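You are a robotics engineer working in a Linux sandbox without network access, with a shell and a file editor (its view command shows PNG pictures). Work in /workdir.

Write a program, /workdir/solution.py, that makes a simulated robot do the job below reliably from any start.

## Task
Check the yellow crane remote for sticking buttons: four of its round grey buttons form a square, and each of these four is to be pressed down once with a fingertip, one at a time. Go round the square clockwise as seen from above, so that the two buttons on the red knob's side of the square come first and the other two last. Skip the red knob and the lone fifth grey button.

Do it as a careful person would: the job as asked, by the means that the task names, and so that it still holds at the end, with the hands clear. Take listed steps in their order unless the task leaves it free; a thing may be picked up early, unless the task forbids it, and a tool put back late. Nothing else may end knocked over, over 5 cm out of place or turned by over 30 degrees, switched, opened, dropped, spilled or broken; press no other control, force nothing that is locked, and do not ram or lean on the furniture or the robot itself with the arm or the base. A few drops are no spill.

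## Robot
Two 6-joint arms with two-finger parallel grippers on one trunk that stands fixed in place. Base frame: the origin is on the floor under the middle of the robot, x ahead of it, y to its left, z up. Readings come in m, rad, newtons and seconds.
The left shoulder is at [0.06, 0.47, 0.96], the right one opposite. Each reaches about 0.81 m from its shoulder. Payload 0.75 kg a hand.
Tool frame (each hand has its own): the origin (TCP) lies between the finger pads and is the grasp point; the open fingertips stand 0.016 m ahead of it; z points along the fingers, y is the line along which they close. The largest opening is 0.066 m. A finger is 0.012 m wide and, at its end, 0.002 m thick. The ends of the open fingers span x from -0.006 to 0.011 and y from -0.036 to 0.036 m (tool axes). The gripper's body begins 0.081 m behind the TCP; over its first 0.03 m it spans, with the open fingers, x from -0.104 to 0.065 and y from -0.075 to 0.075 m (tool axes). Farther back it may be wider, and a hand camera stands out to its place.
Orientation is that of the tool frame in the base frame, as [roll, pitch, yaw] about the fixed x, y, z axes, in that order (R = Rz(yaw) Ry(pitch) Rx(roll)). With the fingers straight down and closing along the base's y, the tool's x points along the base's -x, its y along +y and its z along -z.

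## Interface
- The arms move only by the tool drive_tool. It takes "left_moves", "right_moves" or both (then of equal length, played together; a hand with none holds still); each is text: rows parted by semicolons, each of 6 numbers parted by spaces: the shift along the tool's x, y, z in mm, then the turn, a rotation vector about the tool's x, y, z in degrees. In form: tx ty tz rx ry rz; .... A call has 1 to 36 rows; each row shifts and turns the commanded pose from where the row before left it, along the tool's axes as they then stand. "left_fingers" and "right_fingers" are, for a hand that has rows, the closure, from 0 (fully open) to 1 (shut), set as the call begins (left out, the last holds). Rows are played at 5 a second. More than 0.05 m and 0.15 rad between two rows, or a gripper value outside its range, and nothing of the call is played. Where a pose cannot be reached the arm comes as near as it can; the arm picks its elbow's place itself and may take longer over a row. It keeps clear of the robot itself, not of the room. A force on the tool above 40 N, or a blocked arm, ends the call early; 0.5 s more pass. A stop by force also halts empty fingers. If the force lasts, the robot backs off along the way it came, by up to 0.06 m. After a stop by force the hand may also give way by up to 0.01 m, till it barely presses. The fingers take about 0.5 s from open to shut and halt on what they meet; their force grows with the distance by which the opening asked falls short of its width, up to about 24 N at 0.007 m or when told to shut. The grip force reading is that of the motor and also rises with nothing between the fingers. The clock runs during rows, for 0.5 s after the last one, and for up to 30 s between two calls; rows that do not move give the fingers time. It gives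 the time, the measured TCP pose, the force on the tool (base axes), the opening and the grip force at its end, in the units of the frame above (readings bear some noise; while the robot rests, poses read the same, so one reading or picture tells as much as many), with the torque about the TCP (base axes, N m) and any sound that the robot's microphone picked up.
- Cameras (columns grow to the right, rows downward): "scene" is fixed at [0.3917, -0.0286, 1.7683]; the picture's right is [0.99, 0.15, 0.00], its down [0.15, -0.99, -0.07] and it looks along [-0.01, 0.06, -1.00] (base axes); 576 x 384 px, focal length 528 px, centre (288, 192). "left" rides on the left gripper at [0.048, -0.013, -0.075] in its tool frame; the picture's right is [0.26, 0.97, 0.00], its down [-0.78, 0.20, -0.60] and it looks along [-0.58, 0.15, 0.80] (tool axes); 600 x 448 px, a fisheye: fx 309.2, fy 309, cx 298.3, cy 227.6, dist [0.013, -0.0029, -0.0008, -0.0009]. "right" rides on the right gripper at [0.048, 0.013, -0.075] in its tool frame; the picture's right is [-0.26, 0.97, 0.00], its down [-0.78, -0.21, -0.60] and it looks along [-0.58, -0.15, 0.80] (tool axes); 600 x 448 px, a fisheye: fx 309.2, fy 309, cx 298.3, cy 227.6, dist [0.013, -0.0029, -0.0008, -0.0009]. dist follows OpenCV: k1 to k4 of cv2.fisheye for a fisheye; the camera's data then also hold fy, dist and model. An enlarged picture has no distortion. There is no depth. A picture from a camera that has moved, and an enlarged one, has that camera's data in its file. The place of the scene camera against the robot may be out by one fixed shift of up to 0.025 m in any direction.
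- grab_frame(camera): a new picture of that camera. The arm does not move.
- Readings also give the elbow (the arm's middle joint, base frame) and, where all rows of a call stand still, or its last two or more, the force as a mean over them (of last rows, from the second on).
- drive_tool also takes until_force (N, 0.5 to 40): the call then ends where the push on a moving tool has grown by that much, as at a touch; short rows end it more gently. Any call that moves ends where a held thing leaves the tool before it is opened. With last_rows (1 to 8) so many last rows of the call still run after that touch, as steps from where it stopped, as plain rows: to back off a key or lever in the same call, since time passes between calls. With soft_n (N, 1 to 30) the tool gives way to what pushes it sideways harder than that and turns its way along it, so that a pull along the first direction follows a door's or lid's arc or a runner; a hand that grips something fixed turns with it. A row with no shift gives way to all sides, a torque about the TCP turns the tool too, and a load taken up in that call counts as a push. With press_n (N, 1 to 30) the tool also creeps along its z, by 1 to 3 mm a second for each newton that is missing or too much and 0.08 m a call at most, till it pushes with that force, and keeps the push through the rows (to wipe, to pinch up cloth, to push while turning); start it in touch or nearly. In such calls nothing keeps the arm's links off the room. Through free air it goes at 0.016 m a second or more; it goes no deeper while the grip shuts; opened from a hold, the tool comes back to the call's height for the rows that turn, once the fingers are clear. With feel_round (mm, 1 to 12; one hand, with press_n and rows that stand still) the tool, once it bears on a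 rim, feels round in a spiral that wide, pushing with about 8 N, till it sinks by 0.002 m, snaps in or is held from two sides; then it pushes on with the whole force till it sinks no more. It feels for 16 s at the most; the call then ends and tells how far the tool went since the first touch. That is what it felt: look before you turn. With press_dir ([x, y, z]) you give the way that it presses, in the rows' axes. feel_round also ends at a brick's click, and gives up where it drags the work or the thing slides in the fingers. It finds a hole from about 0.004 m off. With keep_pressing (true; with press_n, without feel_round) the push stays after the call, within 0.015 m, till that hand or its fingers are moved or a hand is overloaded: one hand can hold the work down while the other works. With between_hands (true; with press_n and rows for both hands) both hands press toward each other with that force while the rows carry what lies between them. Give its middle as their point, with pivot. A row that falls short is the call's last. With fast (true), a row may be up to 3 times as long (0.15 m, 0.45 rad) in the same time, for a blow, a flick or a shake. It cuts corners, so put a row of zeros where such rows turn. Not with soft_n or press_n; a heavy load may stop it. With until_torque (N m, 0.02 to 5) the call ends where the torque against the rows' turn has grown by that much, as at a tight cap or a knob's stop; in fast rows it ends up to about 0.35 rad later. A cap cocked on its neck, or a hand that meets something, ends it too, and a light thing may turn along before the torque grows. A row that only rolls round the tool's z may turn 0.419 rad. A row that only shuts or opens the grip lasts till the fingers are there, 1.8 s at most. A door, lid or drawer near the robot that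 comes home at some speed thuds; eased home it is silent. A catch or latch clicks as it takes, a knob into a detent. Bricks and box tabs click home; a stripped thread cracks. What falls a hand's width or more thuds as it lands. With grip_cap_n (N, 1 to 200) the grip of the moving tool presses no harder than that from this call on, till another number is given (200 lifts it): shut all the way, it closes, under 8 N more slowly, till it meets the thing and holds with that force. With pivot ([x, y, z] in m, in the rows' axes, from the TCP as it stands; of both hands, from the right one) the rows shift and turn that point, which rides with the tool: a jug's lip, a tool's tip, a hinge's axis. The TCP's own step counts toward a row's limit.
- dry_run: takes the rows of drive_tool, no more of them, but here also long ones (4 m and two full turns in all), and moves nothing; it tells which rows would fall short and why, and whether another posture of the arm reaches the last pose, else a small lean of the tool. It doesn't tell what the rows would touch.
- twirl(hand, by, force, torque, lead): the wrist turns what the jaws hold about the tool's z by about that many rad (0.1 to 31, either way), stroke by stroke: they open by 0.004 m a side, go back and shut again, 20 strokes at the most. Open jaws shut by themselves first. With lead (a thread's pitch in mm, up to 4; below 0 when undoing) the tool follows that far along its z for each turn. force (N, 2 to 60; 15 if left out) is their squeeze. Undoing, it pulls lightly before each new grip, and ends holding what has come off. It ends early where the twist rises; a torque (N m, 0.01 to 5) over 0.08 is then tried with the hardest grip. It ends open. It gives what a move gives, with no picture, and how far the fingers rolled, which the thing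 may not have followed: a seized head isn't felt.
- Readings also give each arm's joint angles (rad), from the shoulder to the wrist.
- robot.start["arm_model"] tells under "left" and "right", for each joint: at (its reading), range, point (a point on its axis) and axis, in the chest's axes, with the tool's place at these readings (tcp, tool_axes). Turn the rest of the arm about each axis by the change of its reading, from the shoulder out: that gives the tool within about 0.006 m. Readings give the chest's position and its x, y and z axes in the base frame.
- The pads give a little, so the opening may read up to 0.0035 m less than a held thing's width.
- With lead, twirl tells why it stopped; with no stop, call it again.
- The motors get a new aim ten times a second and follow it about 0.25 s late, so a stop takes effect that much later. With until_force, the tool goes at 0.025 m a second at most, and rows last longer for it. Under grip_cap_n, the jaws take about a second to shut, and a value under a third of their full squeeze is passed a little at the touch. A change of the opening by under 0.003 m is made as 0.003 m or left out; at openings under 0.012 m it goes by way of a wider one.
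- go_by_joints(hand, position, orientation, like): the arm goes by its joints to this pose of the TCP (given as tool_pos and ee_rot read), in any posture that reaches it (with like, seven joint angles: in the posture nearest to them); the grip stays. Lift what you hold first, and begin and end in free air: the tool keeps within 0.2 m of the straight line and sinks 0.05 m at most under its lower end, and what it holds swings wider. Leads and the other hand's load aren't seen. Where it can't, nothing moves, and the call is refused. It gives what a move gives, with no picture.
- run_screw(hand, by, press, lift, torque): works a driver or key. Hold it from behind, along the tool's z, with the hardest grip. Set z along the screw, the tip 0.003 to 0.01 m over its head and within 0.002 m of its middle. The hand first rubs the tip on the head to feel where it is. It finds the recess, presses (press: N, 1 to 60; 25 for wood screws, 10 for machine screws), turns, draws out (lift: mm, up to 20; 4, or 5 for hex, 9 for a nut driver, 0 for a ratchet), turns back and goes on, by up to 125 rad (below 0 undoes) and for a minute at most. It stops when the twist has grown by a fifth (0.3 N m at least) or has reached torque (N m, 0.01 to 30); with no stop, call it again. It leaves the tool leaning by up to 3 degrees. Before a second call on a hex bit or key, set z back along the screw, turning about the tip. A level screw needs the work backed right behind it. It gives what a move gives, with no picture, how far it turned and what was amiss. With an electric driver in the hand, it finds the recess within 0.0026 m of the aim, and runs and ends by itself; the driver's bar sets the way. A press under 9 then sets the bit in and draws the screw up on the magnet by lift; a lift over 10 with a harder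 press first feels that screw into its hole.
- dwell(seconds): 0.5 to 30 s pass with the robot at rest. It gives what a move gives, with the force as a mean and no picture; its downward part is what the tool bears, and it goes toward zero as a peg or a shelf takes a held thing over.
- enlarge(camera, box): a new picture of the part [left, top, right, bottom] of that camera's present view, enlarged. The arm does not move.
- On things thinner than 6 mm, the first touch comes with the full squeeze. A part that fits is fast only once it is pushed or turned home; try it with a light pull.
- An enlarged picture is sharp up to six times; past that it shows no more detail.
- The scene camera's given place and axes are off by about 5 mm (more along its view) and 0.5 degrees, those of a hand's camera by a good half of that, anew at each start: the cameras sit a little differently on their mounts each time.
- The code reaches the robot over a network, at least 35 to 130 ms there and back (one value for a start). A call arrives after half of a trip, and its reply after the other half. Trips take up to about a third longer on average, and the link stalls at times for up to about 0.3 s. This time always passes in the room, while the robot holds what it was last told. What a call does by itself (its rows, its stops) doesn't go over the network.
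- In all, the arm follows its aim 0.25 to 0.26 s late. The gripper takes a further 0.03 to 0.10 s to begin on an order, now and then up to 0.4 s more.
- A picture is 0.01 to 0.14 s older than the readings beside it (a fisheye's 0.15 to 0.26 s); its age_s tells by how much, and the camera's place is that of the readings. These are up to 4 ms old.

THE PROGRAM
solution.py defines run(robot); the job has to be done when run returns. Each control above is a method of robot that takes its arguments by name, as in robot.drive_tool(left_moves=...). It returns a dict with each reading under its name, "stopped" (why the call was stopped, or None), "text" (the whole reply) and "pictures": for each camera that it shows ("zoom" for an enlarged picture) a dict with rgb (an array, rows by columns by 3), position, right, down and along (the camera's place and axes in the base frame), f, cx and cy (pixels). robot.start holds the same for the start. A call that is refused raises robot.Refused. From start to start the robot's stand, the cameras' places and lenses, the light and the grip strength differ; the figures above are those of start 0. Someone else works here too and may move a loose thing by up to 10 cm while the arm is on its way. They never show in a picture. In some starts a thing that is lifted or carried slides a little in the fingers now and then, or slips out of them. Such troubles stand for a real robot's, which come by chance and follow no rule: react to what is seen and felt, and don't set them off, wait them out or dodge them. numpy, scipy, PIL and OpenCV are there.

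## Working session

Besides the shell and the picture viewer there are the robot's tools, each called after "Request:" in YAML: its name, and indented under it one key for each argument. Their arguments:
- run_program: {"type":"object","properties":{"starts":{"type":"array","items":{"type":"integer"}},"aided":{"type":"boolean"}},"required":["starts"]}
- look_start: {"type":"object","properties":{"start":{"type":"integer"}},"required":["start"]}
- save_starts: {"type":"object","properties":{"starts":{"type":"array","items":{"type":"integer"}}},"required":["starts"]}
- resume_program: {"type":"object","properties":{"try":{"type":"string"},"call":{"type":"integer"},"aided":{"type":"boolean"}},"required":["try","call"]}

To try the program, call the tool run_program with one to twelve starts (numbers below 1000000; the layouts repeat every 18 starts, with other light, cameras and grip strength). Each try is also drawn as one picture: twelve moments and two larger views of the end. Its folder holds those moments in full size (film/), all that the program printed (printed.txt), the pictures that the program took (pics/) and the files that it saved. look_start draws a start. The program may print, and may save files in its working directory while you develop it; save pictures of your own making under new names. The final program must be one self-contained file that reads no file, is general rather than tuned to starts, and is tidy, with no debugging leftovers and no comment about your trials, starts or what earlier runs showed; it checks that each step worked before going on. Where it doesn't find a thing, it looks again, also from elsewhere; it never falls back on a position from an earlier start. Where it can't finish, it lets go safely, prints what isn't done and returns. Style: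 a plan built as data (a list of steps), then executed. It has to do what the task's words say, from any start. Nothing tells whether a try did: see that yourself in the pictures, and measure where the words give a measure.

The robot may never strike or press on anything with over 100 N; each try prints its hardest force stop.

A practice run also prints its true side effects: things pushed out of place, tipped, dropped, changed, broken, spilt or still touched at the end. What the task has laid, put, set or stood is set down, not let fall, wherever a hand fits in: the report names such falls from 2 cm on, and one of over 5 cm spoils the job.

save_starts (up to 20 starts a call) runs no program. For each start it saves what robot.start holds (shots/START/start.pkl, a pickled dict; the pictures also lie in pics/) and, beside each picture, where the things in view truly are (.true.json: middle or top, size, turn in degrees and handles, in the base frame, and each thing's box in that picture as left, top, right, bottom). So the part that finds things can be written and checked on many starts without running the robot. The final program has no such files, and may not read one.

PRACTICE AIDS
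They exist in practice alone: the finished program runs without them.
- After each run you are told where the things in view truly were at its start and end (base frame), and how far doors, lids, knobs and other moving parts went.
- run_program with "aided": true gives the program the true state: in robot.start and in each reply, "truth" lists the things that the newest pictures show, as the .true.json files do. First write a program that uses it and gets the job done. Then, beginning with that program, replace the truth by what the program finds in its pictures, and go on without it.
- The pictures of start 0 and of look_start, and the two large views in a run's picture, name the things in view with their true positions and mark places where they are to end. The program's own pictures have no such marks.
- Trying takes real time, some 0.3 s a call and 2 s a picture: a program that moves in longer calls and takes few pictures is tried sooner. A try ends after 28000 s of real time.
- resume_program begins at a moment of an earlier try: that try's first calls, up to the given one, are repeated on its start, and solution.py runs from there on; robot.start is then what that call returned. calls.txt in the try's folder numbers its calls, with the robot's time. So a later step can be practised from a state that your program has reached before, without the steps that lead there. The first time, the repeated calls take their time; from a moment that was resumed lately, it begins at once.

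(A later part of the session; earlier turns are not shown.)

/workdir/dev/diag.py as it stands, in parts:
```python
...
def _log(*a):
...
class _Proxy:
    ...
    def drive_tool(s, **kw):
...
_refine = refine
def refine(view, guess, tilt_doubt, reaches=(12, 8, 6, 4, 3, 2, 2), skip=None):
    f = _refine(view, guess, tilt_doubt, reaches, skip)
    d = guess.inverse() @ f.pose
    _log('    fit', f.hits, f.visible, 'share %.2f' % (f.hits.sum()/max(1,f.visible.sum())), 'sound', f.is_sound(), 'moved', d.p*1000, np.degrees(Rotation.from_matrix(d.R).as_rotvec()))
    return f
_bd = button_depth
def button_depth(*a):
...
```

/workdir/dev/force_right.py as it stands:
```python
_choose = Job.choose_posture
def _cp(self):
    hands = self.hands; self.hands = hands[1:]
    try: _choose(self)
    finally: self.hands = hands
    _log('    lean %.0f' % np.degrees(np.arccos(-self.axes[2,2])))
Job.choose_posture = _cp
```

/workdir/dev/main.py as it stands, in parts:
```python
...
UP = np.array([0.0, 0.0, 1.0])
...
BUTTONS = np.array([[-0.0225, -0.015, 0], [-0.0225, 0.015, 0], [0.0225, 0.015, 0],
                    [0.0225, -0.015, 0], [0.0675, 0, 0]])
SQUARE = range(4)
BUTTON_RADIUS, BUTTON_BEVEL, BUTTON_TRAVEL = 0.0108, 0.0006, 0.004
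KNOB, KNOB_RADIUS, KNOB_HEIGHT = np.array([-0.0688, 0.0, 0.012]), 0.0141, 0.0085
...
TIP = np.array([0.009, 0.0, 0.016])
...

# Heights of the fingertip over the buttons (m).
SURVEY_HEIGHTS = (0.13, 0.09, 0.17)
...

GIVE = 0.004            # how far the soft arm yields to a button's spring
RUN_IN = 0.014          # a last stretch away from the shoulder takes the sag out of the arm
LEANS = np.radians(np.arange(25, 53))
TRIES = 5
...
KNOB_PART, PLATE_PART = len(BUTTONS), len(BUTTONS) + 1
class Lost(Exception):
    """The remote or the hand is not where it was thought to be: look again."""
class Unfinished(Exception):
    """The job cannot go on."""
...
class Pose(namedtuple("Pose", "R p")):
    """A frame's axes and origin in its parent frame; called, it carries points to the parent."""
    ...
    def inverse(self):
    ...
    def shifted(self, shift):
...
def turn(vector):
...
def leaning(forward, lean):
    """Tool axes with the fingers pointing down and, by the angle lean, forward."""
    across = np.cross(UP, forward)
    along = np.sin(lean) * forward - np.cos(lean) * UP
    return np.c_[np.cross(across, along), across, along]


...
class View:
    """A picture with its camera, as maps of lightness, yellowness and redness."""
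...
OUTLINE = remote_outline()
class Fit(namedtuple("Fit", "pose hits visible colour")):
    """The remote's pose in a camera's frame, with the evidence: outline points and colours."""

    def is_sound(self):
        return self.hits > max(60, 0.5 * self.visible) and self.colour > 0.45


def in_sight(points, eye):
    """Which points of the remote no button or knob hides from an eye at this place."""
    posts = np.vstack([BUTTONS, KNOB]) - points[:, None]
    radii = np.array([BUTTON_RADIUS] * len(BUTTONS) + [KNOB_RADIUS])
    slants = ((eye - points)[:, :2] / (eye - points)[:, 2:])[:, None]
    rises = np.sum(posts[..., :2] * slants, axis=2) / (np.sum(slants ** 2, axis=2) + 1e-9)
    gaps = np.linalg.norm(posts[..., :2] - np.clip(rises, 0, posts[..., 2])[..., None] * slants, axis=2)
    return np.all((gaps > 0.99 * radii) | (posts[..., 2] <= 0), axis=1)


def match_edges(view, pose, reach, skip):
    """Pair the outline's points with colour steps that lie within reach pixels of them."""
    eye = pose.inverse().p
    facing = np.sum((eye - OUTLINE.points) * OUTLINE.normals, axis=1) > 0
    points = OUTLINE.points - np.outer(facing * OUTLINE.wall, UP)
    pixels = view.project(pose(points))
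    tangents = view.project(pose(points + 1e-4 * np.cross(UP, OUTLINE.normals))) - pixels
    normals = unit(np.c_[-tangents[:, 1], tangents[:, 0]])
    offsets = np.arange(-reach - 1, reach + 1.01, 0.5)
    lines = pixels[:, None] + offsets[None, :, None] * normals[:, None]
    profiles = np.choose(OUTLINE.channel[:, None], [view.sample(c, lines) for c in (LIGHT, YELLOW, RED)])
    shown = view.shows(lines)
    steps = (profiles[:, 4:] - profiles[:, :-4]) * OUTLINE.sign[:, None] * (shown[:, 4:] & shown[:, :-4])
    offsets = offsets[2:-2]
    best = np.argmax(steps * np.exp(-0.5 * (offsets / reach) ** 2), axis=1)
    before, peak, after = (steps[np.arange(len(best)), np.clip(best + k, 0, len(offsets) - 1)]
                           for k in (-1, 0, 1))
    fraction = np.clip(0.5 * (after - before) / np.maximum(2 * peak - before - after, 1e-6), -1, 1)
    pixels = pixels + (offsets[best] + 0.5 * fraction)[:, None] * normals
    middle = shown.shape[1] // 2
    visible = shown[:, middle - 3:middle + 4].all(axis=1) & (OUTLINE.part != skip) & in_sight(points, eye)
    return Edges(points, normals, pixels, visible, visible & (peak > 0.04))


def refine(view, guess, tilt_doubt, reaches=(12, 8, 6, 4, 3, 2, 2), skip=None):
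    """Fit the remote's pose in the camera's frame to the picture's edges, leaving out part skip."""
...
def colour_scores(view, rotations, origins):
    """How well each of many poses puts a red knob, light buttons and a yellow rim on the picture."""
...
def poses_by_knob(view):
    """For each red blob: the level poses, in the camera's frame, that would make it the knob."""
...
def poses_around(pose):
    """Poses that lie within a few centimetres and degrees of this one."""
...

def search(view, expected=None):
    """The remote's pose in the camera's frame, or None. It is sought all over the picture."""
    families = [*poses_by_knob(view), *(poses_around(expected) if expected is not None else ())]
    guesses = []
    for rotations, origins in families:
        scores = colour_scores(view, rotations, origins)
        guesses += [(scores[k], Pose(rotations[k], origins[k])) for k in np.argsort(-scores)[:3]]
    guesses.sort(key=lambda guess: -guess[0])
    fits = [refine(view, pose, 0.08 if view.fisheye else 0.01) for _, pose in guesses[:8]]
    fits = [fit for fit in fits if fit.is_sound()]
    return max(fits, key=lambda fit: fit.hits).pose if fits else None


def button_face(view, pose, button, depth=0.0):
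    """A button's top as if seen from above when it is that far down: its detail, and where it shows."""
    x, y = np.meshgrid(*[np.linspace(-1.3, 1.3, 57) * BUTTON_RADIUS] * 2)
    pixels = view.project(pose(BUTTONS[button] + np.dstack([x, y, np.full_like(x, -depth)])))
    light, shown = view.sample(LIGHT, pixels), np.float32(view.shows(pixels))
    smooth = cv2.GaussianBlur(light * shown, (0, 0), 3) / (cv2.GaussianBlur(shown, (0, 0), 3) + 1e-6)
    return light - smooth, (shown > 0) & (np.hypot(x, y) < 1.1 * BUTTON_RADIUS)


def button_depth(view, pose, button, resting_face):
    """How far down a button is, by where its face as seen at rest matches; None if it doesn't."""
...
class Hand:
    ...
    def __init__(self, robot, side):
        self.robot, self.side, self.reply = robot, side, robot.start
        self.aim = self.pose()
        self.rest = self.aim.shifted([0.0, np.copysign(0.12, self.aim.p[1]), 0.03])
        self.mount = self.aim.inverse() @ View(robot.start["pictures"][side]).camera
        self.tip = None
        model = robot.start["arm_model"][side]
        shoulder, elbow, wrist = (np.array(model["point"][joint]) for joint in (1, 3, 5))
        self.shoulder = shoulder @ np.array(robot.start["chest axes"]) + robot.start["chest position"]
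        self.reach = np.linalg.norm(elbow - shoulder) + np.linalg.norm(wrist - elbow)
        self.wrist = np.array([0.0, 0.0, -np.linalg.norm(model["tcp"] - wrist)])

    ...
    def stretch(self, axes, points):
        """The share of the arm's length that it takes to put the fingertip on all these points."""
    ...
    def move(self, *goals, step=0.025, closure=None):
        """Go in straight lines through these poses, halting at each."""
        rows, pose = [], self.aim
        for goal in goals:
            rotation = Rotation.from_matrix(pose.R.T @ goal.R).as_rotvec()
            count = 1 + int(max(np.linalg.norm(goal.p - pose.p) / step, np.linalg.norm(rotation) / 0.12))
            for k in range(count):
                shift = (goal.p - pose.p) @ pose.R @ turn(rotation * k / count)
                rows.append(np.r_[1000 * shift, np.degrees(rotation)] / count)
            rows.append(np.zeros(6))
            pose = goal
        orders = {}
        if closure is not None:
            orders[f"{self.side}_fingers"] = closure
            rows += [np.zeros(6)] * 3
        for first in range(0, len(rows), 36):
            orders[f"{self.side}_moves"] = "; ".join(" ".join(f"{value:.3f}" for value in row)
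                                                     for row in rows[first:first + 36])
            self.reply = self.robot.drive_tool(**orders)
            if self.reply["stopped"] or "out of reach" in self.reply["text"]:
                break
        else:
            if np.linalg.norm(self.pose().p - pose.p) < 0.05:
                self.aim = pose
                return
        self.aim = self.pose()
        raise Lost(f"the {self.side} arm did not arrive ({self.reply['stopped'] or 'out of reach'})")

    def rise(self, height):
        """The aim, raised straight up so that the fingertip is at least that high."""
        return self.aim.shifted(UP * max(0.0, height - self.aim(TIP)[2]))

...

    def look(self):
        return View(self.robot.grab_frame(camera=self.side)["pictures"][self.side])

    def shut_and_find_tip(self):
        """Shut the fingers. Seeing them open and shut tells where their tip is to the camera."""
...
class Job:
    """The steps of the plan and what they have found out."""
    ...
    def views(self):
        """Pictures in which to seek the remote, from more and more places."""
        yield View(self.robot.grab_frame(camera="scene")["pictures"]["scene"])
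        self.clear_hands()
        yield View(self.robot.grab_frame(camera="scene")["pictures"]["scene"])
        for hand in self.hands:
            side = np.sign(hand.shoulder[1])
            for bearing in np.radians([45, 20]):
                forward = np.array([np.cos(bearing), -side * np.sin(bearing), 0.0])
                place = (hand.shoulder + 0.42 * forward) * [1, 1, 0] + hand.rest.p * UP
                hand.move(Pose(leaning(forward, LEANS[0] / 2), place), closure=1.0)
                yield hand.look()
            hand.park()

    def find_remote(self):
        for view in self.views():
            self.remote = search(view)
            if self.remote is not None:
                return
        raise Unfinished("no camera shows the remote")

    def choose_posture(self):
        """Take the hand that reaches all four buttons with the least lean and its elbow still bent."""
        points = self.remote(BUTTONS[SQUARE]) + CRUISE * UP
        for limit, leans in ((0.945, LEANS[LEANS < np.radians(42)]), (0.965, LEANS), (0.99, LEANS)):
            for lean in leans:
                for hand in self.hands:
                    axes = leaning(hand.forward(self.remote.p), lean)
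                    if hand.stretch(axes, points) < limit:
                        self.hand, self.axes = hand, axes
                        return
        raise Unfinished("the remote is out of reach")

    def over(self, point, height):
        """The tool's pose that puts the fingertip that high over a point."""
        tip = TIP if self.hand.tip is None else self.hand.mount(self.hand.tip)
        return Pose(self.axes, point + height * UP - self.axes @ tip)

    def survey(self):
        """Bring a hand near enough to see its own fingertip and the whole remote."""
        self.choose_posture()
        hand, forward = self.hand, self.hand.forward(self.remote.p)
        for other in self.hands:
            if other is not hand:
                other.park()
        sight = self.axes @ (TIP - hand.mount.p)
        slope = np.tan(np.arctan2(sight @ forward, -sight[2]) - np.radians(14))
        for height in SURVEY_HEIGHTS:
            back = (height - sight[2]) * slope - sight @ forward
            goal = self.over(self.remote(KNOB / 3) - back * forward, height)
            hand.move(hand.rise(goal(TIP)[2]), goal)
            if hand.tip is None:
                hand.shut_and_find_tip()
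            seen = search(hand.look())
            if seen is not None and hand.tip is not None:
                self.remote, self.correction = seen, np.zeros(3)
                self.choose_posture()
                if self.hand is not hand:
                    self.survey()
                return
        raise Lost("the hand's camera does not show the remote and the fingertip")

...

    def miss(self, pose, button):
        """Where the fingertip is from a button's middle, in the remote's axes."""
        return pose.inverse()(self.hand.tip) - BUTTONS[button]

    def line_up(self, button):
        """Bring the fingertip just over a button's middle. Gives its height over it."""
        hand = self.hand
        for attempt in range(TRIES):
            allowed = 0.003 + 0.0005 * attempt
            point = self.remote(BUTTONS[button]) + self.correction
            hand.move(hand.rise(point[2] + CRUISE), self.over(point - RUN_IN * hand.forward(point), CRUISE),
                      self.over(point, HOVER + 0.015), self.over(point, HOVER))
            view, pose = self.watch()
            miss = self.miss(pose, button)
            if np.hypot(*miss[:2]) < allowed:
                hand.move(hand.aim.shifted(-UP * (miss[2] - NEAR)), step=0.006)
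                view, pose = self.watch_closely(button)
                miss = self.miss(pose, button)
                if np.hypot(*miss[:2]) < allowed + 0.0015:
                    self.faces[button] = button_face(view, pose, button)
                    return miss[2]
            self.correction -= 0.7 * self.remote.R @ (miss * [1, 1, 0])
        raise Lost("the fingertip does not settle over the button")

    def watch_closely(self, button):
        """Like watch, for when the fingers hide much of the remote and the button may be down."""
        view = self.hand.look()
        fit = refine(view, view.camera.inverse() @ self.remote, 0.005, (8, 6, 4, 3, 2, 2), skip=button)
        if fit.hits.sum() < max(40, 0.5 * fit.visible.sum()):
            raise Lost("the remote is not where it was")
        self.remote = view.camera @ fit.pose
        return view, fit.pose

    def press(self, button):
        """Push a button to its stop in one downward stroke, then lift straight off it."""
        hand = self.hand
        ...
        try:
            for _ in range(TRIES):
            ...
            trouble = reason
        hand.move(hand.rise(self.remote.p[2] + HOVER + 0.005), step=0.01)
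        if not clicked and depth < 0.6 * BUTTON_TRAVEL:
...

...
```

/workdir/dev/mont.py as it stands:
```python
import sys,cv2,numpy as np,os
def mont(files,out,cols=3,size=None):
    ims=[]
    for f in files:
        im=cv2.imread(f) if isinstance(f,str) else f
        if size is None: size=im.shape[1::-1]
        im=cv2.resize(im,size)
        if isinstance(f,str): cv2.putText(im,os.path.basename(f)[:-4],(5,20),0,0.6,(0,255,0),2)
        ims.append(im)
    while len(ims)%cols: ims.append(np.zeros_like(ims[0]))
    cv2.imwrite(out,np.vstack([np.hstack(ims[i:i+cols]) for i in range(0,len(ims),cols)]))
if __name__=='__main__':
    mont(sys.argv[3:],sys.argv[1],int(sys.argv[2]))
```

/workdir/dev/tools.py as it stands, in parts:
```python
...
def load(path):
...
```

```bash
cd /workdir && python3 - <<'EOF'
s=open('dev/main.py').read()
def rep(a,b):
    global s
    assert s.count(a)==1,(a,s.count(a))
    s=s.replace(a,b)
def between(a,b,new):
    global s
    i=s.index(a); j=s.index(b,i)
    s=s[:i]+new+s[j:]
between('def in_sight','def match_edges','''def in_sight(points, eye):
    """Which of the outline's points show from this place: no button, knob or plate hides them."""
    posts = np.vstack([BUTTONS, KNOB]) - points[:, None]
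    radii = np.array([BUTTON_RADIUS] * len(BUTTONS) + [KNOB_RADIUS])
    slants = ((eye - points)[:, :2] / (eye - points)[:, 2:])[:, None]
    rises = np.sum(posts[..., :2] * slants, axis=2) / (np.sum(slants ** 2, axis=2) + 1e-9)
    gaps = np.linalg.norm(posts[..., :2] - np.clip(rises, 0, posts[..., 2])[..., None] * slants, axis=2)
    behind_plate = (OUTLINE.part == PLATE_PART) & (slants[:, 0, 1] * OUTLINE.normals[:, 1] < -1.5)
    return np.all((gaps > 0.99 * radii) | (posts[..., 2] <= 0), axis=1) & ~behind_plate


''')
between('    def is_sound','def in_sight','''    def is_sound(self):
        return self.hits > max(60, 0.56 * self.visible) and self.colour > 0.8

    def merit(self):
        return self.hits - 0.5 * self.visible


''')
between('def search(','def button_face','''def search(view, expected=None):
    """The remote's pose in the camera's frame, or None. It is sought all over the picture."""
    guesses = []
    for rotations, origins in [*poses_by_knob(view), *(poses_around(expected) if expected else ())]:
        scores = colour_scores(view, rotations, origins)
        guesses += [(scores[k], Pose(rotations[k], origins[k])) for k in np.argsort(-scores)[:3]]
    guesses.sort(key=lambda guess: -guess[0])
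    fits = [refine(view, pose, 0.05 if view.fisheye else 0.01) for _, pose in guesses[:8]]
    if expected:
        fits.append(refine(view, expected, 0.02))
    fits = [fit for fit in fits if fit.is_sound()]
    return max(fits, key=Fit.merit).pose if fits else None


''')
between('# Heights of the fingertip','GIVE =','''# Heights of the fingertip over the buttons (m). The first looks also step aside.
FIRST_LOOKS = ((0.13, 0.0), (0.11, 0.04), (0.16, -0.04))
SECOND_LOOK = 0.075
CRUISE = 0.055          # leaves room for the sag of an arm that moves toward its shoulder
HOVER = 0.022
NEAR = 0.009
TOUCH = 0.002

''')
rep('LEANS = np.radians(np.arange(25, 53))','LEANS = range(25, 53)   # degrees from upright; a leaning hand reaches farther')
rep('''    along = np.sin(lean) * forward - np.cos(lean) * UP''','''    along = np.sin(np.radians(lean)) * forward - np.cos(np.radians(lean)) * UP''')
rep('by the angle lean, forward','by lean degrees, forward')
rep('''        self.tip = None
        model''','''        self.tip = None         # the fingertip in the camera's frame
        self.floor = 0.0        # the fingertip travels at this height or above
        model''')
between('    def rise(','    def look(','''    def travel(self, *goals, closure=None):
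        """Like move, but a hand that is low first rises straight up."""
        self.move(self.aim.shifted(UP * max(0.0, self.floor - self.aim(TIP)[2])), *goals, closure=closure)

    def park(self):
        if np.linalg.norm(self.aim.p - self.rest.p) > 0.001:
            self.travel(self.rest)

''')
rep('hand.move(Pose(leaning(forward, LEANS[0] / 2), place), closure=1.0)','hand.travel(Pose(leaning(forward, LEANS[0] / 2), place), closure=1.0)')
between('    def find_remote','    def over(','''    def find_remote(self):
        for view in self.views():
            pose = search(view)
            if pose:
                self.remote = view.camera @ pose
                return
        raise Unfinished("no camera shows the remote")

    def choose_posture(self):
        """Take the hand and lean that reach all four buttons with the least strain."""
        points = self.remote(BUTTONS[SQUARE]) + CRUISE * UP
        choices = []
        for hand in self.hands:
            forward = hand.forward(self.remote.p)
            over_knob = max(0.0, forward @ self.remote.R[:, 0])
            for lean in LEANS:
                strain, axes = lean + 12 * over_knob, leaning(forward, lean)
                if strain < 56 and hand.stretch(axes, points) < np.interp(strain, [42, 56], [0.945, 0.99]):
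                    choices.append((strain - 3 * (hand is self.hand), hand, axes))
        if not choices:
            raise Unfinished("the remote is out of reach")
        _, self.hand, self.axes = min(choices, key=lambda choice: choice[0])

''')
between('    def survey(','    def miss(','''    def viewpoint(self, height, aside=0.0):
        """The tool's pose from which the camera sees the knob and the square clear of the fingers."""
        forward = self.hand.forward(self.remote.p)
        sight = self.axes @ (TIP - self.hand.mount.p)
        slope = np.tan(np.arctan2(sight @ forward, -sight[2]) - np.radians(14))
        back = (height - sight[2]) * slope - sight @ forward
        return self.over(self.remote(KNOB / 3) - back * forward + aside * np.cross(UP, forward), height)

    def survey(self):
        """Bring a hand near in two stages, till it sees its own fingertip and the remote well."""
        self.choose_posture()
        hand = self.hand
        for other in self.hands:
            if other is not hand:
                other.park()
        for place in FIRST_LOOKS:
            hand.travel(self.viewpoint(*place))
            if hand.tip is None:
                hand.shut_and_find_tip()
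            if hand.tip is not None and self.spot():
                break
        else:
            raise Lost("the hand's camera does not show the remote and the fingertip")
        self.choose_posture()
        if self.hand is not hand:
            raise Lost("the other hand is better placed")
        hand.travel(self.viewpoint(SECOND_LOOK))
        self.watch()
        self.correction = np.zeros(3)

    def spot(self):
        """Take a picture with the hand. Gives the view and the remote's pose in it, or None."""
        view = self.hand.look()
        pose = search(view, view.camera.inverse() @ self.remote)
        if pose:
            self.remote = view.camera @ pose
            self.hand.floor = self.remote.p[2] + CRUISE
            return view, pose
        return None

    def watch(self):
        """Like spot, for when the remote has to be there."""
        sighting = self.spot()
        if not sighting:
            raise Lost("the remote is not where it was")
        return sighting

''')
between('            point = self.remote(BUTTONS[button]) + self.correction','            miss = self.miss(pose, button)\n            if np.hypot(*miss[:2]) < allowed:','''            target = self.remote(BUTTONS[button])
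            point = target + self.correction
            hand.travel(self.over(point - RUN_IN * hand.forward(point), CRUISE),
                        self.over(point, HOVER + 0.015), self.over(point, HOVER))
            view, pose = self.watch()
''')
rep('''            self.correction -= 0.7 * self.remote.R @ (miss * [1, 1, 0])''','''            self.correction -= 0.7 * (view.camera(hand.tip) - target) * [1, 1, 0]''')
rep('if fit.hits.sum() < max(40, 0.5 * fit.visible.sum()):','if fit.hits < max(40, 0.5 * fit.visible):')
rep('''        hand.move(hand.rise(self.remote.p[2] + HOVER + 0.005), step=0.01)''','''        hand.move(hand.aim.shifted(UP * (self.remote.p[2] + HOVER + 0.005 - hand.aim(TIP)[2])), step=0.01)''')
open('dev/main.py','w').write(s)
d=open('dev/diag.py').read()
d=d.replace("""_log('    fit', f.hits, f.visible, 'share %.2f' % (f.hits.sum()/max(1,f.visible.sum())), 'sound', f.is_sound(), 'moved', d.p*1000, np.degrees(Rotation.from_matrix(d.R).as_rotvec()))""",
"""if skip is not None: _log('    close', f.hits, f.visible, 'share %.2f col %.2f' % (f.hits/max(1,f.visible), f.colour), 'moved', d.p*1000, np.degrees(Rotation.from_matrix(d.R).as_rotvec()))""")
d=d.replace("_bd = button_depth","""_search = search
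def search(view, expected=None):
    p = _search(view, expected)
    if p is None: _log('    search NONE'); return p
    f = _refine(view, p, 0.02, (2,)); d = (expected or p).inverse() @ p
    _log('    search', f.hits, f.visible, 'share %.2f col %.2f' % (f.hits/max(1,f.visible), f.colour), 'moved', d.p*1000, np.degrees(Rotation.from_matrix(d.R).as_rotvec()), 'at', (view.camera@p).p*1000)
    return p
_choose0 = Job.choose_posture
def _cp0(self):
    _choose0(self); _log('    posture', self.hand.side, 'lean %.0f' % np.degrees(np.arccos(-self.axes[2,2])))
Job.choose_posture = _cp0
_bd = button_depth""")
open('dev/diag.py','w').write(d)
EOF
cat > dev/t13.py <<'EOF'
from tools import *
import pickle,time
from multiprocessing import Pool
def one(a):
    i,(f,P,st)=a; P=Pose(*P); v=View(load(f)); rng=np.random.default_rng(i)
    fit=refine(v,P,0.02,(3,2)); r=rng.uniform(0.0,0.035); a=rng.uniform(0,6.28)
    sh=np.array([r*np.cos(a),r*np.sin(a),rng.uniform(-0.02,0.02)])
    t=time.time(); Q=search(v,P@Pose(turn(rng.normal(size=3)*[0.02,0.02,0.04]),sh)); t=time.time()-t
    err=-1 if Q is None else np.linalg.norm(Q(BUTTONS[:4])-fit.pose(BUTTONS[:4]),axis=1).max()*1000
    return P.inverse().p[2],fit.hits/fit.visible,fit.colour,err,t,'right' in f
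if __name__=='__main__':
    np.set_printoptions(precision=2)
    D=[d for d in pickle.load(open(sys.argv[1],'rb')) if 'scene' not in d[0] and 'start11/pics/018' not in d[0]]
    R=np.array(Pool(2).map(one,list(enumerate(D))))
    for name,m0 in (('left',R[:,5]==0),('right',R[:,5]==1)):
      for lo,hi in ((0,0.055),(0.055,0.07),(0.07,0.12),(0.12,1)):
        m=m0&(R[:,0]>lo)&(R[:,0]<hi)
        if m.any(): print(name,lo,hi,m.sum(),'share',np.percentile(R[m,1],[0,10,50]),'col',np.percentile(R[m,2],[0,10,50]),'none',(R[m,3]<0).sum(),'err>2',np.sort(R[m&(R[:,3]>2),3]),'t %.2f'%R[m,4].mean())
EOF
OMP_NUM_THREADS=1 python3 dev/t13.py dev/set2.pkl
```

```text
left 0 0.055 35 share [0.64 0.68 0.77] col [0.63 0.77 1.08] none 5 err>2 [] t 0.56
left 0.055 0.07 45 share [0.72 0.8  0.88] col [0.56 1.05 1.39] none 3 err>2 [] t 0.55
left 0.07 0.12 76 share [0.87 0.9  0.94] col [1.01 1.21 1.66] none 0 err>2 [] t 0.54
left 0.12 1 30 share [0.94 0.95 0.96] col [1.93 1.97 2.02] none 0 err>2 [] t 0.54
right 0 0.055 14 share [0.58 0.6  0.66] col [0.55 0.66 0.85] none 5 err>2 [] t 0.63
right 0.055 0.07 18 share [0.57 0.67 0.74] col [0.64 0.92 1.07] none 1 err>2 [] t 0.63
right 0.07 0.12 7 share [0.75 0.75 0.77] col [0.71 0.82 1.17] none 1 err>2 [] t 0.62
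right 0.12 1 42 share [0.71 0.74 0.77] col [1.41 1.45 1.59] none 0 err>2 [] t 0.64
```

```bash
cd /workdir && python3 - <<'EOF'
s=open('dev/main.py').read()
def rep(a,b):
    global s
    assert s.count(a)==1,(a,s.count(a))
    s=s.replace(a,b)
rep('''    def is_sound(self):
        return self.hits > max(60, 0.56 * self.visible) and self.colour > 0.8
''','''    def is_sound(self, least_colour):
        return self.hits > max(60, 0.56 * self.visible) and self.colour > least_colour
''')
rep('''    if expected:
        fits.append(refine(view, expected, 0.02))
    fits = [fit for fit in fits if fit.is_sound()]
''','''    fits = [fit for fit in fits if fit.is_sound(1.0)]
    if expected:  # where it is expected, a partly hidden remote will do
        fits += [fit for fit in [refine(view, expected, 0.02)] if fit.is_sound(0.5)]
''')
open('dev/main.py','w').write(s)
EOF
cat > dev/summ.sh <<'EOF'
#!/bin/bash
# one line of margins per run
python3 - "$@" <<'PY'
import sys,re,numpy as np
for r in sys.argv[1:]:
    t=open(r+'/diag.txt').read()
    S=np.array(re.findall(r'search \d+ \d+ share (\S+) col (\S+)',t),float).reshape(-1,2)
    C=np.array(re.findall(r'close (\d+) \d+ share (\S+)',t),float).reshape(-1,2)
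    M=[np.array(m.split(),float) for m in re.findall(r'miss \d \[(.*?)\]',t)]
    near=[m for m in M if m[2]<15]; hov=[m for m in M if m[2]>=15]
    f=lambda a:'%.2f'%a.min() if len(a) else '-'
    print(r[5:],re.findall(r'posture (\w+ lean \d+)',t)[-1:],'share',f(S[:,0]),'col',f(S[:,1]),'close',f(C[:,1]),f(C[:,0]),'none',t.count('NONE'),t.count('tip None'),
      'hov',len(hov),'%.0f-%.0f'%(min(m[2] for m in hov),max(m[2] for m in hov)) if hov else '','near',[('%.1f/%.0f'%(np.hypot(*m[:2]),m[2])) for m in near],'depth',' '.join(re.findall(r'depth (\S+)',t)),'clicks',t.count('heard click'))
PY
EOF
chmod +x dev/summ.sh; sed -i "/_log('    lean/d" dev/force_right.py; cat dev/main.py dev/diag.py > solution.py; python3 -c "import solution"
```

```text
(no output)
```

Request:
run_program:
  starts: [6,14,12]
  aided: true

```text
start 6: the program ran to its end; ended at 58 s after 44 calls; force stops 0; side effects: none; picture: runs/012_start6/film.png
truly, at the start (base frame, m): crane remote up button middle [0.491, -0.015, 0.971], slid to -0.0 (shut 0.0, open 0.004); crane remote down button middle [0.477, 0.011, 0.971], slid to -0.0 (shut 0.0, open 0.004); crane remote right button middle [0.517, 0.032, 0.971], slid to -0.0 (shut 0.0, open 0.004); crane remote left button middle [0.531, 0.006, 0.971], slid to -0.0 (shut 0.0, open 0.004); crane remote horn button middle [0.564, 0.04, 0.971], slid to -0.0 (shut 0.0, open 0.004); crane remote stop switch middle [0.444, -0.024, 0.979], turned to -0.0 degrees (shut 0.0, open 60.0); thread tape middle [0.48, 0.105, 0.939], turned 150.0 degrees; M16 x 30 hex bolt middle [0.5, -0.08, 0.95], turned 90.0 degrees; beam clamp middle [0.484, -0.232, 0.955], turned 131.0 degrees; paper towel middle [0.449, 0.267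, 0.934], its own corners [[0.482, 0.23, 0.934], [0.475, 0.309, 0.934], [0.416, 0.304, 0.934], [0.423, 0.225, 0.934]], 100% lying open; crane remote middle [0.51, 0.012, 0.955], turned -152.0 degrees; gas hose middle [0.574, -0.177, 0.938]; adjustable spanner middle [0.526, 0.3, 0.944], turned 100.0 degrees; beam clamp middle [0.572, -0.27, 0.955], turned 123.0 degrees; green screwdriver middle [0.665, 0.239, 0.945], turned 6.0 degrees; steel rod middle [0.63, 0.159, 0.934], turned -180.0 degrees
truly, at the end (base frame, m): crane remote up button middle [0.492, -0.016, 0.971], slid to -0.0 (shut 0.0, open 0.004); crane remote down button middle [0.478, 0.01, 0.971], slid to -0.0 (shut 0.0, open 0.004); crane remote right button middle [0.518, 0.031, 0.971], slid to -0.0 (shut 0.0, open 0.004); crane remote left button middle [0.532, 0.005, 0.971], slid to -0.0 (shut 0.0, open 0.004); crane remote horn button middle [0.565, 0.039, 0.971], slid to -0.0 (shut 0.0, open 0.004); crane remote stop switch middle [0.444, -0.024, 0.979], turned to 0.0 degrees (shut 0.0, open 60.0); paper towel middle [0.449, 0.267, 0.934], its own corners [[0.482, 0.23, 0.934], [0.475, 0.309, 0.934], [0.416, 0.304, 0.934], [0.423, 0.225, 0.934]], 100% lying open; beam clamp middle [0.484, -0.232, 0.955], turned 131.0 degrees; thread tape middle [0.48, 0.105, 0.939], turned 150.0 degrees; adjustable spanner middle [0.526, 0.3, 0.944], turned 100.0 degrees; M16 x 30 hex bolt middle [0.5, -0.08, 0.95], turned 90.0 degrees; beam clamp middle [0.572, -0.27, 0.955], turned 123.0 degrees; crane remote middle [0.511, 0.011, 0.955], turned -152.0 degrees; gas hose middle [0.574, -0.177, 0.938]; grey screwdriver middle [0.606, 0.341, 0.944], turned 80.0 degrees; green screwdriver middle [0.665, 0.239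, 0.945], turned 6.0 degrees
truly, parts that move: crane remote up button slides from 0 (shut) to 4 (open) mm: -0 at the start, -0 to 4 on the way, -0 at the end; crane remote down button slides from 0 (shut) to 4 (open) mm: -0 at the start, -0 to 4 on the way, -0 at the end; crane remote right button slides from 0 (shut) to 4 (open) mm: -0 at the start, -0 to 4 on the way, -0 at the end; crane remote left button slides from 0 (shut) to 4 (open) mm: -0 at the start, -0 to 4 on the way, -0 at the end; crane remote horn button slides from 0 (shut) to 4 (open) mm: -0 at the start, -0 to -0 on the way, -0 at the end; crane remote stop switch turns from 0 (shut) to 60 (open) degrees: -0 at the start, -0 to -0 on the way, 0 at the end
Button 1 went 4.1 mm down and clicked.
Button 1 came back up.
Button 2 went 3.9 mm down and clicked.
Button 2 came back up.
Button 3 went 3.9 mm down and clicked.
Button 3 came back up.
Button 4 went 4.0 mm down and clicked.
Button 4 came back up.
Each of the four buttons was pressed once, clockwise.

start 14: the program ran to its end; ended at 59 s after 46 calls; force stops 0; side effects: none; picture: runs/012_start14/film.png
truly, at the start (base frame, m): crane remote up button middle [0.441, 0.035, 0.971], slid to -0.0 (shut 0.0, open 0.004); crane remote down button middle [0.427, 0.061, 0.971], slid to -0.0 (shut 0.0, open 0.004); crane remote right button middle [0.467, 0.082, 0.971], slid to -0.0 (shut 0.0, open 0.004); crane remote left button middle [0.481, 0.056, 0.971], slid to -0.0 (shut 0.0, open 0.004); crane remote horn button middle [0.514, 0.09, 0.971], slid to -0.0 (shut 0.0, open 0.004); crane remote stop switch middle [0.394, 0.026, 0.979], turned to -0.0 degrees (shut 0.0, open 60.0); M16 x 30 hex bolt middle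 [0.45, -0.03, 0.95], turned 90.0 degrees; thread tape middle [0.43, 0.155, 0.939], turned 150.0 degrees; beam clamp middle [0.434, -0.182, 0.955], turned 131.0 degrees; crane remote middle [0.46, 0.062, 0.955], turned -152.0 degrees; paper towel middle [0.399, 0.317, 0.934], its own corners [[0.432, 0.28, 0.934], [0.425, 0.359, 0.934], [0.366, 0.354, 0.934], [0.373, 0.275, 0.934]], 100% lying open; gas hose middle [0.524, -0.127, 0.938]; beam clamp middle [0.522, -0.22, 0.955], turned 123.0 degrees; adjustable spanner middle [0.476, 0.35, 0.944], turned 100.0 degrees; steel rod middle [0.58, 0.209, 0.934], turned -180.0 degrees; steel rod middle [0.59, 0.189, 0.934], turned 180.0 degrees
truly, at the end (base frame, m): crane remote up button middle [0.444, 0.032, 0.971], slid to -0.0 (shut 0.0, open 0.004); crane remote down button middle [0.429, 0.059, 0.971], slid to -0.0 (shut 0.0, open 0.004); crane remote right button middle [0.469, 0.08, 0.971], slid to -0.0 (shut 0.0, open 0.004); crane remote left button middle [0.483, 0.053, 0.971], slid to -0.0 (shut 0.0, open 0.004); crane remote horn button middle [0.516, 0.088, 0.971], slid to -0.0 (shut 0.0, open 0.004); crane remote stop switch middle [0.396, 0.024, 0.979], turned to 0.0 degrees (shut 0.0, open 60.0); beam clamp middle [0.434, -0.182, 0.955], turned 131.0 degrees; paper towel middle [0.399, 0.317, 0.934], its own corners [[0.432, 0.28, 0.934], [0.425, 0.359, 0.934], [0.366, 0.354, 0.934], [0.373, 0.275, 0.934]], 100% lying open; thread tape middle [0.43, 0.155, 0.939], turned 150.0 degrees; M16 x 30 hex bolt middle [0.45, -0.03, 0.95], turned 90.0 degrees; adjustable spanner middle [0.476, 0.35, 0.944], turned 100.0 degrees; beam clamp middle [0.522, -0.22, 0.955], turned 123.0 degrees; gas hose middle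 [0.524, -0.127, 0.938]; crane remote middle [0.462, 0.059, 0.955], turned -152.0 degrees; green screwdriver middle [0.615, 0.289, 0.945], turned 6.0 degrees; steel rod middle [0.58, 0.209, 0.934], turned -180.0 degrees
truly, parts that move: crane remote up button slides from 0 (shut) to 4 (open) mm: -0 at the start, -0 to 4 on the way, -0 at the end; crane remote down button slides from 0 (shut) to 4 (open) mm: -0 at the start, -0 to 4 on the way, -0 at the end; crane remote right button slides from 0 (shut) to 4 (open) mm: -0 at the start, -0 to 4 on the way, -0 at the end; crane remote left button slides from 0 (shut) to 4 (open) mm: -0 at the start, -0 to 4 on the way, -0 at the end; crane remote horn button slides from 0 (shut) to 4 (open) mm: -0 at the start, -0 to -0 on the way, -0 at the end; crane remote stop switch turns from 0 (shut) to 60 (open) degrees: -0 at the start, -0 to -0 on the way, 0 at the end
Button 1 went 3.9 mm down and clicked.
Button 1 came back up.
Button 2 went 4.1 mm down and clicked.
Button 2 came back up.
Button 3 went 4.0 mm down and clicked.
Button 3 came back up.
Button 4 went 4.0 mm down and clicked.
Button 4 came back up.
Each of the four buttons was pressed once, clockwise.

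start 12: the program ran to its end; ended at 61 s after 46 calls; force stops 0; side effects: none; picture: runs/012_start12/film.png
truly, at the start (base frame, m): crane remote up button middle [0.441, 0.035, 0.971], slid to -0.0 (shut 0.0, open 0.004); crane remote down button middle [0.427, 0.061, 0.971], slid to -0.0 (shut 0.0, open 0.004); crane remote right button middle [0.467, 0.082, 0.971], slid to -0.0 (shut 0.0, open 0.004); crane remote left button middle [0.481, 0.056, 0.971], slid to -0.0 (shut 0.0, open 0.004); crane remote horn button middle [0.514, 0.09, 0.971], slid to -0.0 (shut 0.0, open 0.004); crane remote stop switch middle [0.394, 0.026, 0.979], turned to -0.0 degrees (shut 0.0, open 60.0); thread tape middle [0.43, 0.155, 0.939], turned 150.0 degrees; paper towel middle [0.399, 0.317, 0.934], its own corners [[0.432, 0.28, 0.934], [0.425, 0.359, 0.934], [0.366, 0.354, 0.934], [0.373, 0.275, 0.934]], 100% lying open; beam clamp middle [0.434, -0.182, 0.955], turned 131.0 degrees; M16 x 30 hex bolt middle [0.45, -0.03, 0.95], turned 90.0 degrees; crane remote middle [0.46, 0.062, 0.955], turned -152.0 degrees; adjustable spanner middle [0.476, 0.35, 0.944], turned 100.0 degrees; gas hose middle [0.524, -0.127, 0.938]; beam clamp middle [0.522, -0.22, 0.955], turned 123.0 degrees; green screwdriver middle [0.615, 0.289, 0.945], turned 6.0 degrees; steel rod middle [0.58, 0.209, 0.934], turned -180.0 degrees
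truly, at the end (base frame, m): crane remote up button middle [0.442, 0.034, 0.971], slid to -0.0 (shut 0.0, open 0.004); crane remote down button middle [0.428, 0.061, 0.971], slid to -0.0 (shut 0.0, open 0.004); crane remote right button middle [0.468, 0.082, 0.971], slid to -0.0 (shut 0.0, open 0.004); crane remote left button middle [0.482, 0.055, 0.971], slid to -0.0 (shut 0.0, open 0.004); crane remote horn button middle [0.514, 0.09, 0.971], slid to -0.0 (shut 0.0, open 0.004); crane remote stop switch middle [0.394, 0.026, 0.979], turned to 0.0 degrees (shut 0.0, open 60.0); paper towel middle [0.399, 0.317, 0.934], its own corners [[0.432, 0.28, 0.934], [0.425, 0.359, 0.934], [0.366, 0.354, 0.934], [0.373, 0.275, 0.934]], 100% lying open; beam clamp middle [0.434, -0.182, 0.955], turned 131.0 degrees; adjustable spanner middle [0.476, 0.35, 0.944], turned 100.0 degrees; thread tape middle [0.43, 0.155, 0.939], turned 150.0 degrees; beam clamp middle [0.522, -0.22, 0.955], turned 123.0 degrees; M16 x 30 hex bolt middle [0.45, -0.03, 0.95], turned 90.0 degrees; green screwdriver middle [0.615, 0.289, 0.945], turned 6.0 degrees; gas hose middle [0.524, -0.127, 0.938]; crane remote middle [0.46, 0.061, 0.955], turned -152.0 degrees; steel rod middle [0.58, 0.209, 0.934], turned -180.0 degrees
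truly, parts that move: crane remote up button slides from 0 (shut) to 4 (open) mm: -0 at the start, -0 to 4 on the way, -0 at the end; crane remote down button slides from 0 (shut) to 4 (open) mm: -0 at the start, -0 to 4 on the way, -0 at the end; crane remote right button slides from 0 (shut) to 4 (open) mm: -0 at the start, -0 to 4 on the way, -0 at the end; crane remote left button slides from 0 (shut) to 4 (open) mm: -0 at the start, -0 to 3.8 on the way, -0 at the end; crane remote horn button slides from 0 (shut) to 4 (open) mm: -0 at the start, -0 to -0 on the way, -0 at the end; crane remote stop switch turns from 0 (shut) to 60 (open) degrees: -0 at the start, -0 to -0 on the way, 0 at the end
Button 1 went 4.0 mm down and clicked.
Button 1 came back up.
Button 2 went 3.9 mm down and clicked.
Button 2 came back up.
Button 3 went 4.0 mm down and clicked.
Button 3 came back up.
Button 4 went 3.8 mm down and clicked.
Button 4 came back up.
Each of the four buttons was pressed once, clockwise.
```

```bash
cd /workdir && dev/summ.sh runs/012_*; grep -E 'search|posture|tip' runs/012_start6/diag.txt | head -8; echo; grep -n -A22 -m1 'miss 1' runs/011_start11/diag.txt | grep -v '  fit' | cut -c1-120; sed -n '/def line_up/,/def check_return/p' dev/main.py
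```

```text
012_start12 ['left lean 29'] share 0.86 col 1.11 close 0.83 103.00 none 0 0 hov 6 28-33 near ['1.9/9', '2.3/9', '2.8/10', '1.8/9'] depth 4.0 0.2 3.9 0.0 4.0 0.1 3.8 0.1 clicks 4
012_start14 ['left lean 29'] share 0.90 col 1.29 close 0.82 128.00 none 0 0 hov 6 28-30 near ['2.6/8', '1.1/8', '2.6/10', '1.5/11'] depth 3.9 0.2 4.1 0.1 4.0 -0.1 4.0 0.1 clicks 4
012_start6 ['left lean 41'] share 0.86 col 0.89 close 0.70 122.00 none 0 0 hov 5 27-30 near ['1.1/9', '1.4/8', '1.9/9', '1.1/9'] depth 4.1 0.2 3.9 0.0 3.9 0.1 4.0 0.1 clicks 4
    search 349 356 share 0.98 col 2.10 moved [0. 0. 0.] [0. 0. 0.] at [516.9 -11.7 976.5]
    posture left lean 46
    tip [ 2.5 -0.6 -7.4]
    search 328 346 share 0.95 col 1.94 moved [ 0.7 30.8 -4.7] [ 0.8 -1.5 -0.5] at [503.1  15.9 971.9]
    posture left lean 41
    search 334 350 share 0.95 col 1.96 moved [-1.2 -0.6  0.9] [ 0.2 -0.1 -0. ] at [502.2  14.8 972.7]
    search 276 290 share 0.95 col 1.34 moved [-1.6 -0.4  0.7] [-0.3 -0.1  0.1] at [501.   13.7 973.3]
    search 260 279 share 0.93 col 1.32 moved [0.1 0.  0.3] [ 0. -0.  0.] at [501.1  13.8 973.7]

50:    miss 1 [ 2.5 -2.3 32.2] corr [ 1.2 -2.1 -0.1]
51-22 drive right t 28.3 pos [ 424.     8.  1024.3] F [2.8 2.7 6.6] heard None stop None
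52-23 grab right up=-0.0 down=-0.0 right=-0.0 left=-0.0 horn=-0.0 remote [460.  12. 955.] -152.0
54-    miss 1 [-1.  -0.2 30.9] corr [-1.1 -1.6 -0.1]
55-24 drive right t 30.1 pos [ 424.2    8.5 1003.5] F [3.5 3.  7.6] heard None stop None
56-25 grab right up=-0.0 down=-0.0 right=-0.0 left=-0.0 horn=-0.0 remote [460.  12. 955.] -152.0
58-    miss 1 [-1.7  0.2 10.5] corr [-1.1 -1.6 -0.1]
59-26 drive right t 32.3 pos [424.8   8.9 991.3] F [ 5.   7.  12.7] heard click stop None
60-27 grab right up=-0.0 down=4.0 right=-0.0 left=-0.0 horn=-0.0 remote [460.  12. 955.] -152.0
62-    depth None
63-    miss 1 [-2.3  0.2 -1.4] corr [-1.1 -1.6 -0.1]
64-28 drive right t 33.5 pos [425.1   9.3 991.3] F [ 5.3  6.6 13.5] heard None stop None
65-29 grab right up=-0.0 down=4.0 right=-0.0 left=-0.0 horn=-0.0 remote [460.  13. 955.] -152.0
67-    depth None
68-    miss 1 [-2.4  0.1 -1.3] corr [-1.1 -1.6 -0.1]
69-30 drive right t 34.8 pos [425.2  10.  991.2] F [ 3.6  4.8 15.3] heard None stop None
70-31 grab right up=-0.0 down=4.0 right=-0.0 left=-0.0 horn=-0.0 remote [461.  14. 955.] -152.0
72-    depth None
    def line_up(self, button):
        """Bring the fingertip just over a button's middle. Gives its height over it."""
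        hand = self.hand
        for attempt in range(TRIES):
            allowed = 0.003 + 0.0005 * attempt
            target = self.remote(BUTTONS[button])
            point = target + self.correction
            hand.travel(self.over(point - RUN_IN * hand.forward(point), CRUISE),
                        self.over(point, HOVER + 0.015), self.over(point, HOVER))
            view, pose = self.watch()
            miss = self.miss(pose, button)
            if np.hypot(*miss[:2]) < allowed:
                hand.move(hand.aim.shifted(-UP * (miss[2] - NEAR)), step=0.006)
                view, pose = self.watch_closely(button)
                miss = self.miss(pose, button)
                if np.hypot(*miss[:2]) < allowed + 0.0015:
                    self.faces[button] = button_face(view, pose, button)
                    return miss[2]
            self.correction -= 0.7 * (view.camera(hand.tip) - target) * [1, 1, 0]
        raise Lost("the fingertip does not settle over the button")

    def watch_closely(self, button):
        """Like watch, for when the fingers hide much of the remote and the button may be down."""
        view = self.hand.look()
        fit = refine(view, view.camera.inverse() @ self.remote, 0.005, (8, 6, 4, 3, 2, 2), skip=button)
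        if fit.hits < max(40, 0.5 * fit.visible):
            raise Lost("the remote is not where it was")
        self.remote = view.camera @ fit.pose
        return view, fit.pose

    def press(self, button):
        """Push a button to its stop in one downward stroke, then lift straight off it."""
        hand = self.hand
        stroke = self.line_up(button) - TOUCH + BUTTON_TRAVEL + GIVE
        depth, clicked, trouble = 0.0, False, Unfinished("the button does not go down")
        try:
            for _ in range(TRIES):
                hand.move(hand.aim.shifted(-UP * stroke), step=0.003)
                clicked = clicked or "click" in str(hand.reply.get("heard"))
                view, pose = self.watch_closely(button)
                depth = button_depth(view, pose, button, self.faces[button])
                if depth is None:
                    depth = TOUCH - self.miss(pose, button)[2]
                if depth > 0.92 * BUTTON_TRAVEL:
                    break
                stroke = min(BUTTON_TRAVEL - depth + 0.002, 0.005)
        except Lost as reason:
            trouble = reason
        hand.move(hand.aim.shifted(UP * (self.remote.p[2] + HOVER + 0.005 - hand.aim(TIP)[2])), step=0.01)
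        if not clicked and depth < 0.6 * BUTTON_TRAVEL:
            raise trouble
        print(f"Button {button + 1} went {1000 * depth:.1f} mm down" + (" and clicked." if clicked else "."))

    def check_return(self, button):
```

```bash
cd /workdir && python3 - <<'EOF'
s=open('dev/main.py').read()
def rep(a,b):
    global s
    assert s.count(a)==1,(a,s.count(a))
    s=s.replace(a,b)
def between(a,b,new):
    global s
    i=s.index(a); j=s.index(b,i)
    s=s[:i]+new+s[j:]
rep('GIVE = 0.004            #','GIVE = 0.005            #')
rep('''        self.floor = 0.0 ''','''        self.clicks = 0         # how many clicks were heard while this hand moved
        self.floor = 0.0 ''')
rep('''            self.reply = self.robot.drive_tool(**orders)
''','''            self.reply = self.robot.drive_tool(**orders)
            self.clicks += "click" in str(self.reply.get("heard"))
''')
between('    def press(self','    def check_return','''    def push_home(self, button, stroke):
        """Go down by the stroke, and on in short ones, till the button is at its stop. Gives its depth."""
        depth = 0.0
        for _ in range(TRIES):
            self.hand.move(self.hand.aim.shifted(-UP * stroke), step=0.003)
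            view, pose = self.watch_closely(button)
            before, depth = depth, button_depth(view, pose, button, self.faces[button])
            if depth is None:
                depth = TOUCH - self.miss(pose, button)[2]
            if depth > 0.96 * BUTTON_TRAVEL or 0.6 * BUTTON_TRAVEL < depth < before + 0.0002:
                break
            stroke = min(BUTTON_TRAVEL - depth + 0.002, 0.005)
        return depth

    def press(self, button):
        """Press a button once and lift straight off it. One that has clicked is never pressed again."""
        hand = self.hand
        height = self.line_up(button)
        clicks, depth = hand.clicks, None
        try:
            depth = self.push_home(button, height - TOUCH + BUTTON_TRAVEL + GIVE)
        except Lost:
            if hand.clicks == clicks:
                raise
        self.lift_off()
        if depth is None:
            print(f"Button {button + 1} clicked; how far it went down could not be seen.")
        elif depth > 0.6 * BUTTON_TRAVEL or hand.clicks > clicks:
            print(f"Button {button + 1} went {1000 * depth:.1f} mm down.")
        else:
            raise Unfinished("the button does not go down")

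    def lift_off(self):
        hand = self.hand
        hand.move(hand.aim.shifted(UP * (self.remote.p[2] + LIFT - hand.aim(TIP)[2])), step=0.01)

''')
rep('HOVER = 0.022\n','LIFT = 0.027\nHOVER = 0.022\n')
open('dev/main.py','w').write(s)
EOF
sed -n '/^    def carry_out/,$p' dev/main.py; cat dev/main.py dev/diag.py > solution.py; python3 -c "import solution"
```

```text
    def carry_out(self, action, *arguments):
        """Do one step; whenever the remote is lost on the way, find it anew and do the step again."""
        for attempt in range(TRIES):
            try:
                if attempt and action not in (Job.find_remote, Job.clear_hands):
                    self.find_remote()
                    if action is not Job.survey:
                        self.survey()
                return action(self, *arguments)
            except Lost as reason:
                print(f"Looking again: {reason}.")
        raise Unfinished("it failed again and again")


def make_plan():
    """The job as a list of steps: title, action and its arguments."""
    plan = [("find the remote", Job.find_remote), ("bring a hand near it", Job.survey)]
    for button in SQUARE:
        plan += [(f"press button {button + 1}", Job.press, button),
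                 (f"see that button {button + 1} comes back up", Job.check_return, button)]
    return plan + [("take the hands clear", Job.clear_hands)]


def run(robot):
    job, plan = Job(robot), make_plan()
    for index, (title, *step) in enumerate(plan):
        try:
            job.carry_out(*step)
        except (Unfinished, robot.Refused) as reason:
            print(f"Could not {title}: {reason}. Not done: {'; '.join(rest[0] for rest in plan[index:])}.")
            try:
                job.carry_out(Job.clear_hands)
            except (Unfinished, robot.Refused) as reason:
                print(f"The hands could not be taken clear: {reason}.")
            return
    print("Each of the four buttons was pressed once, clockwise.")
```

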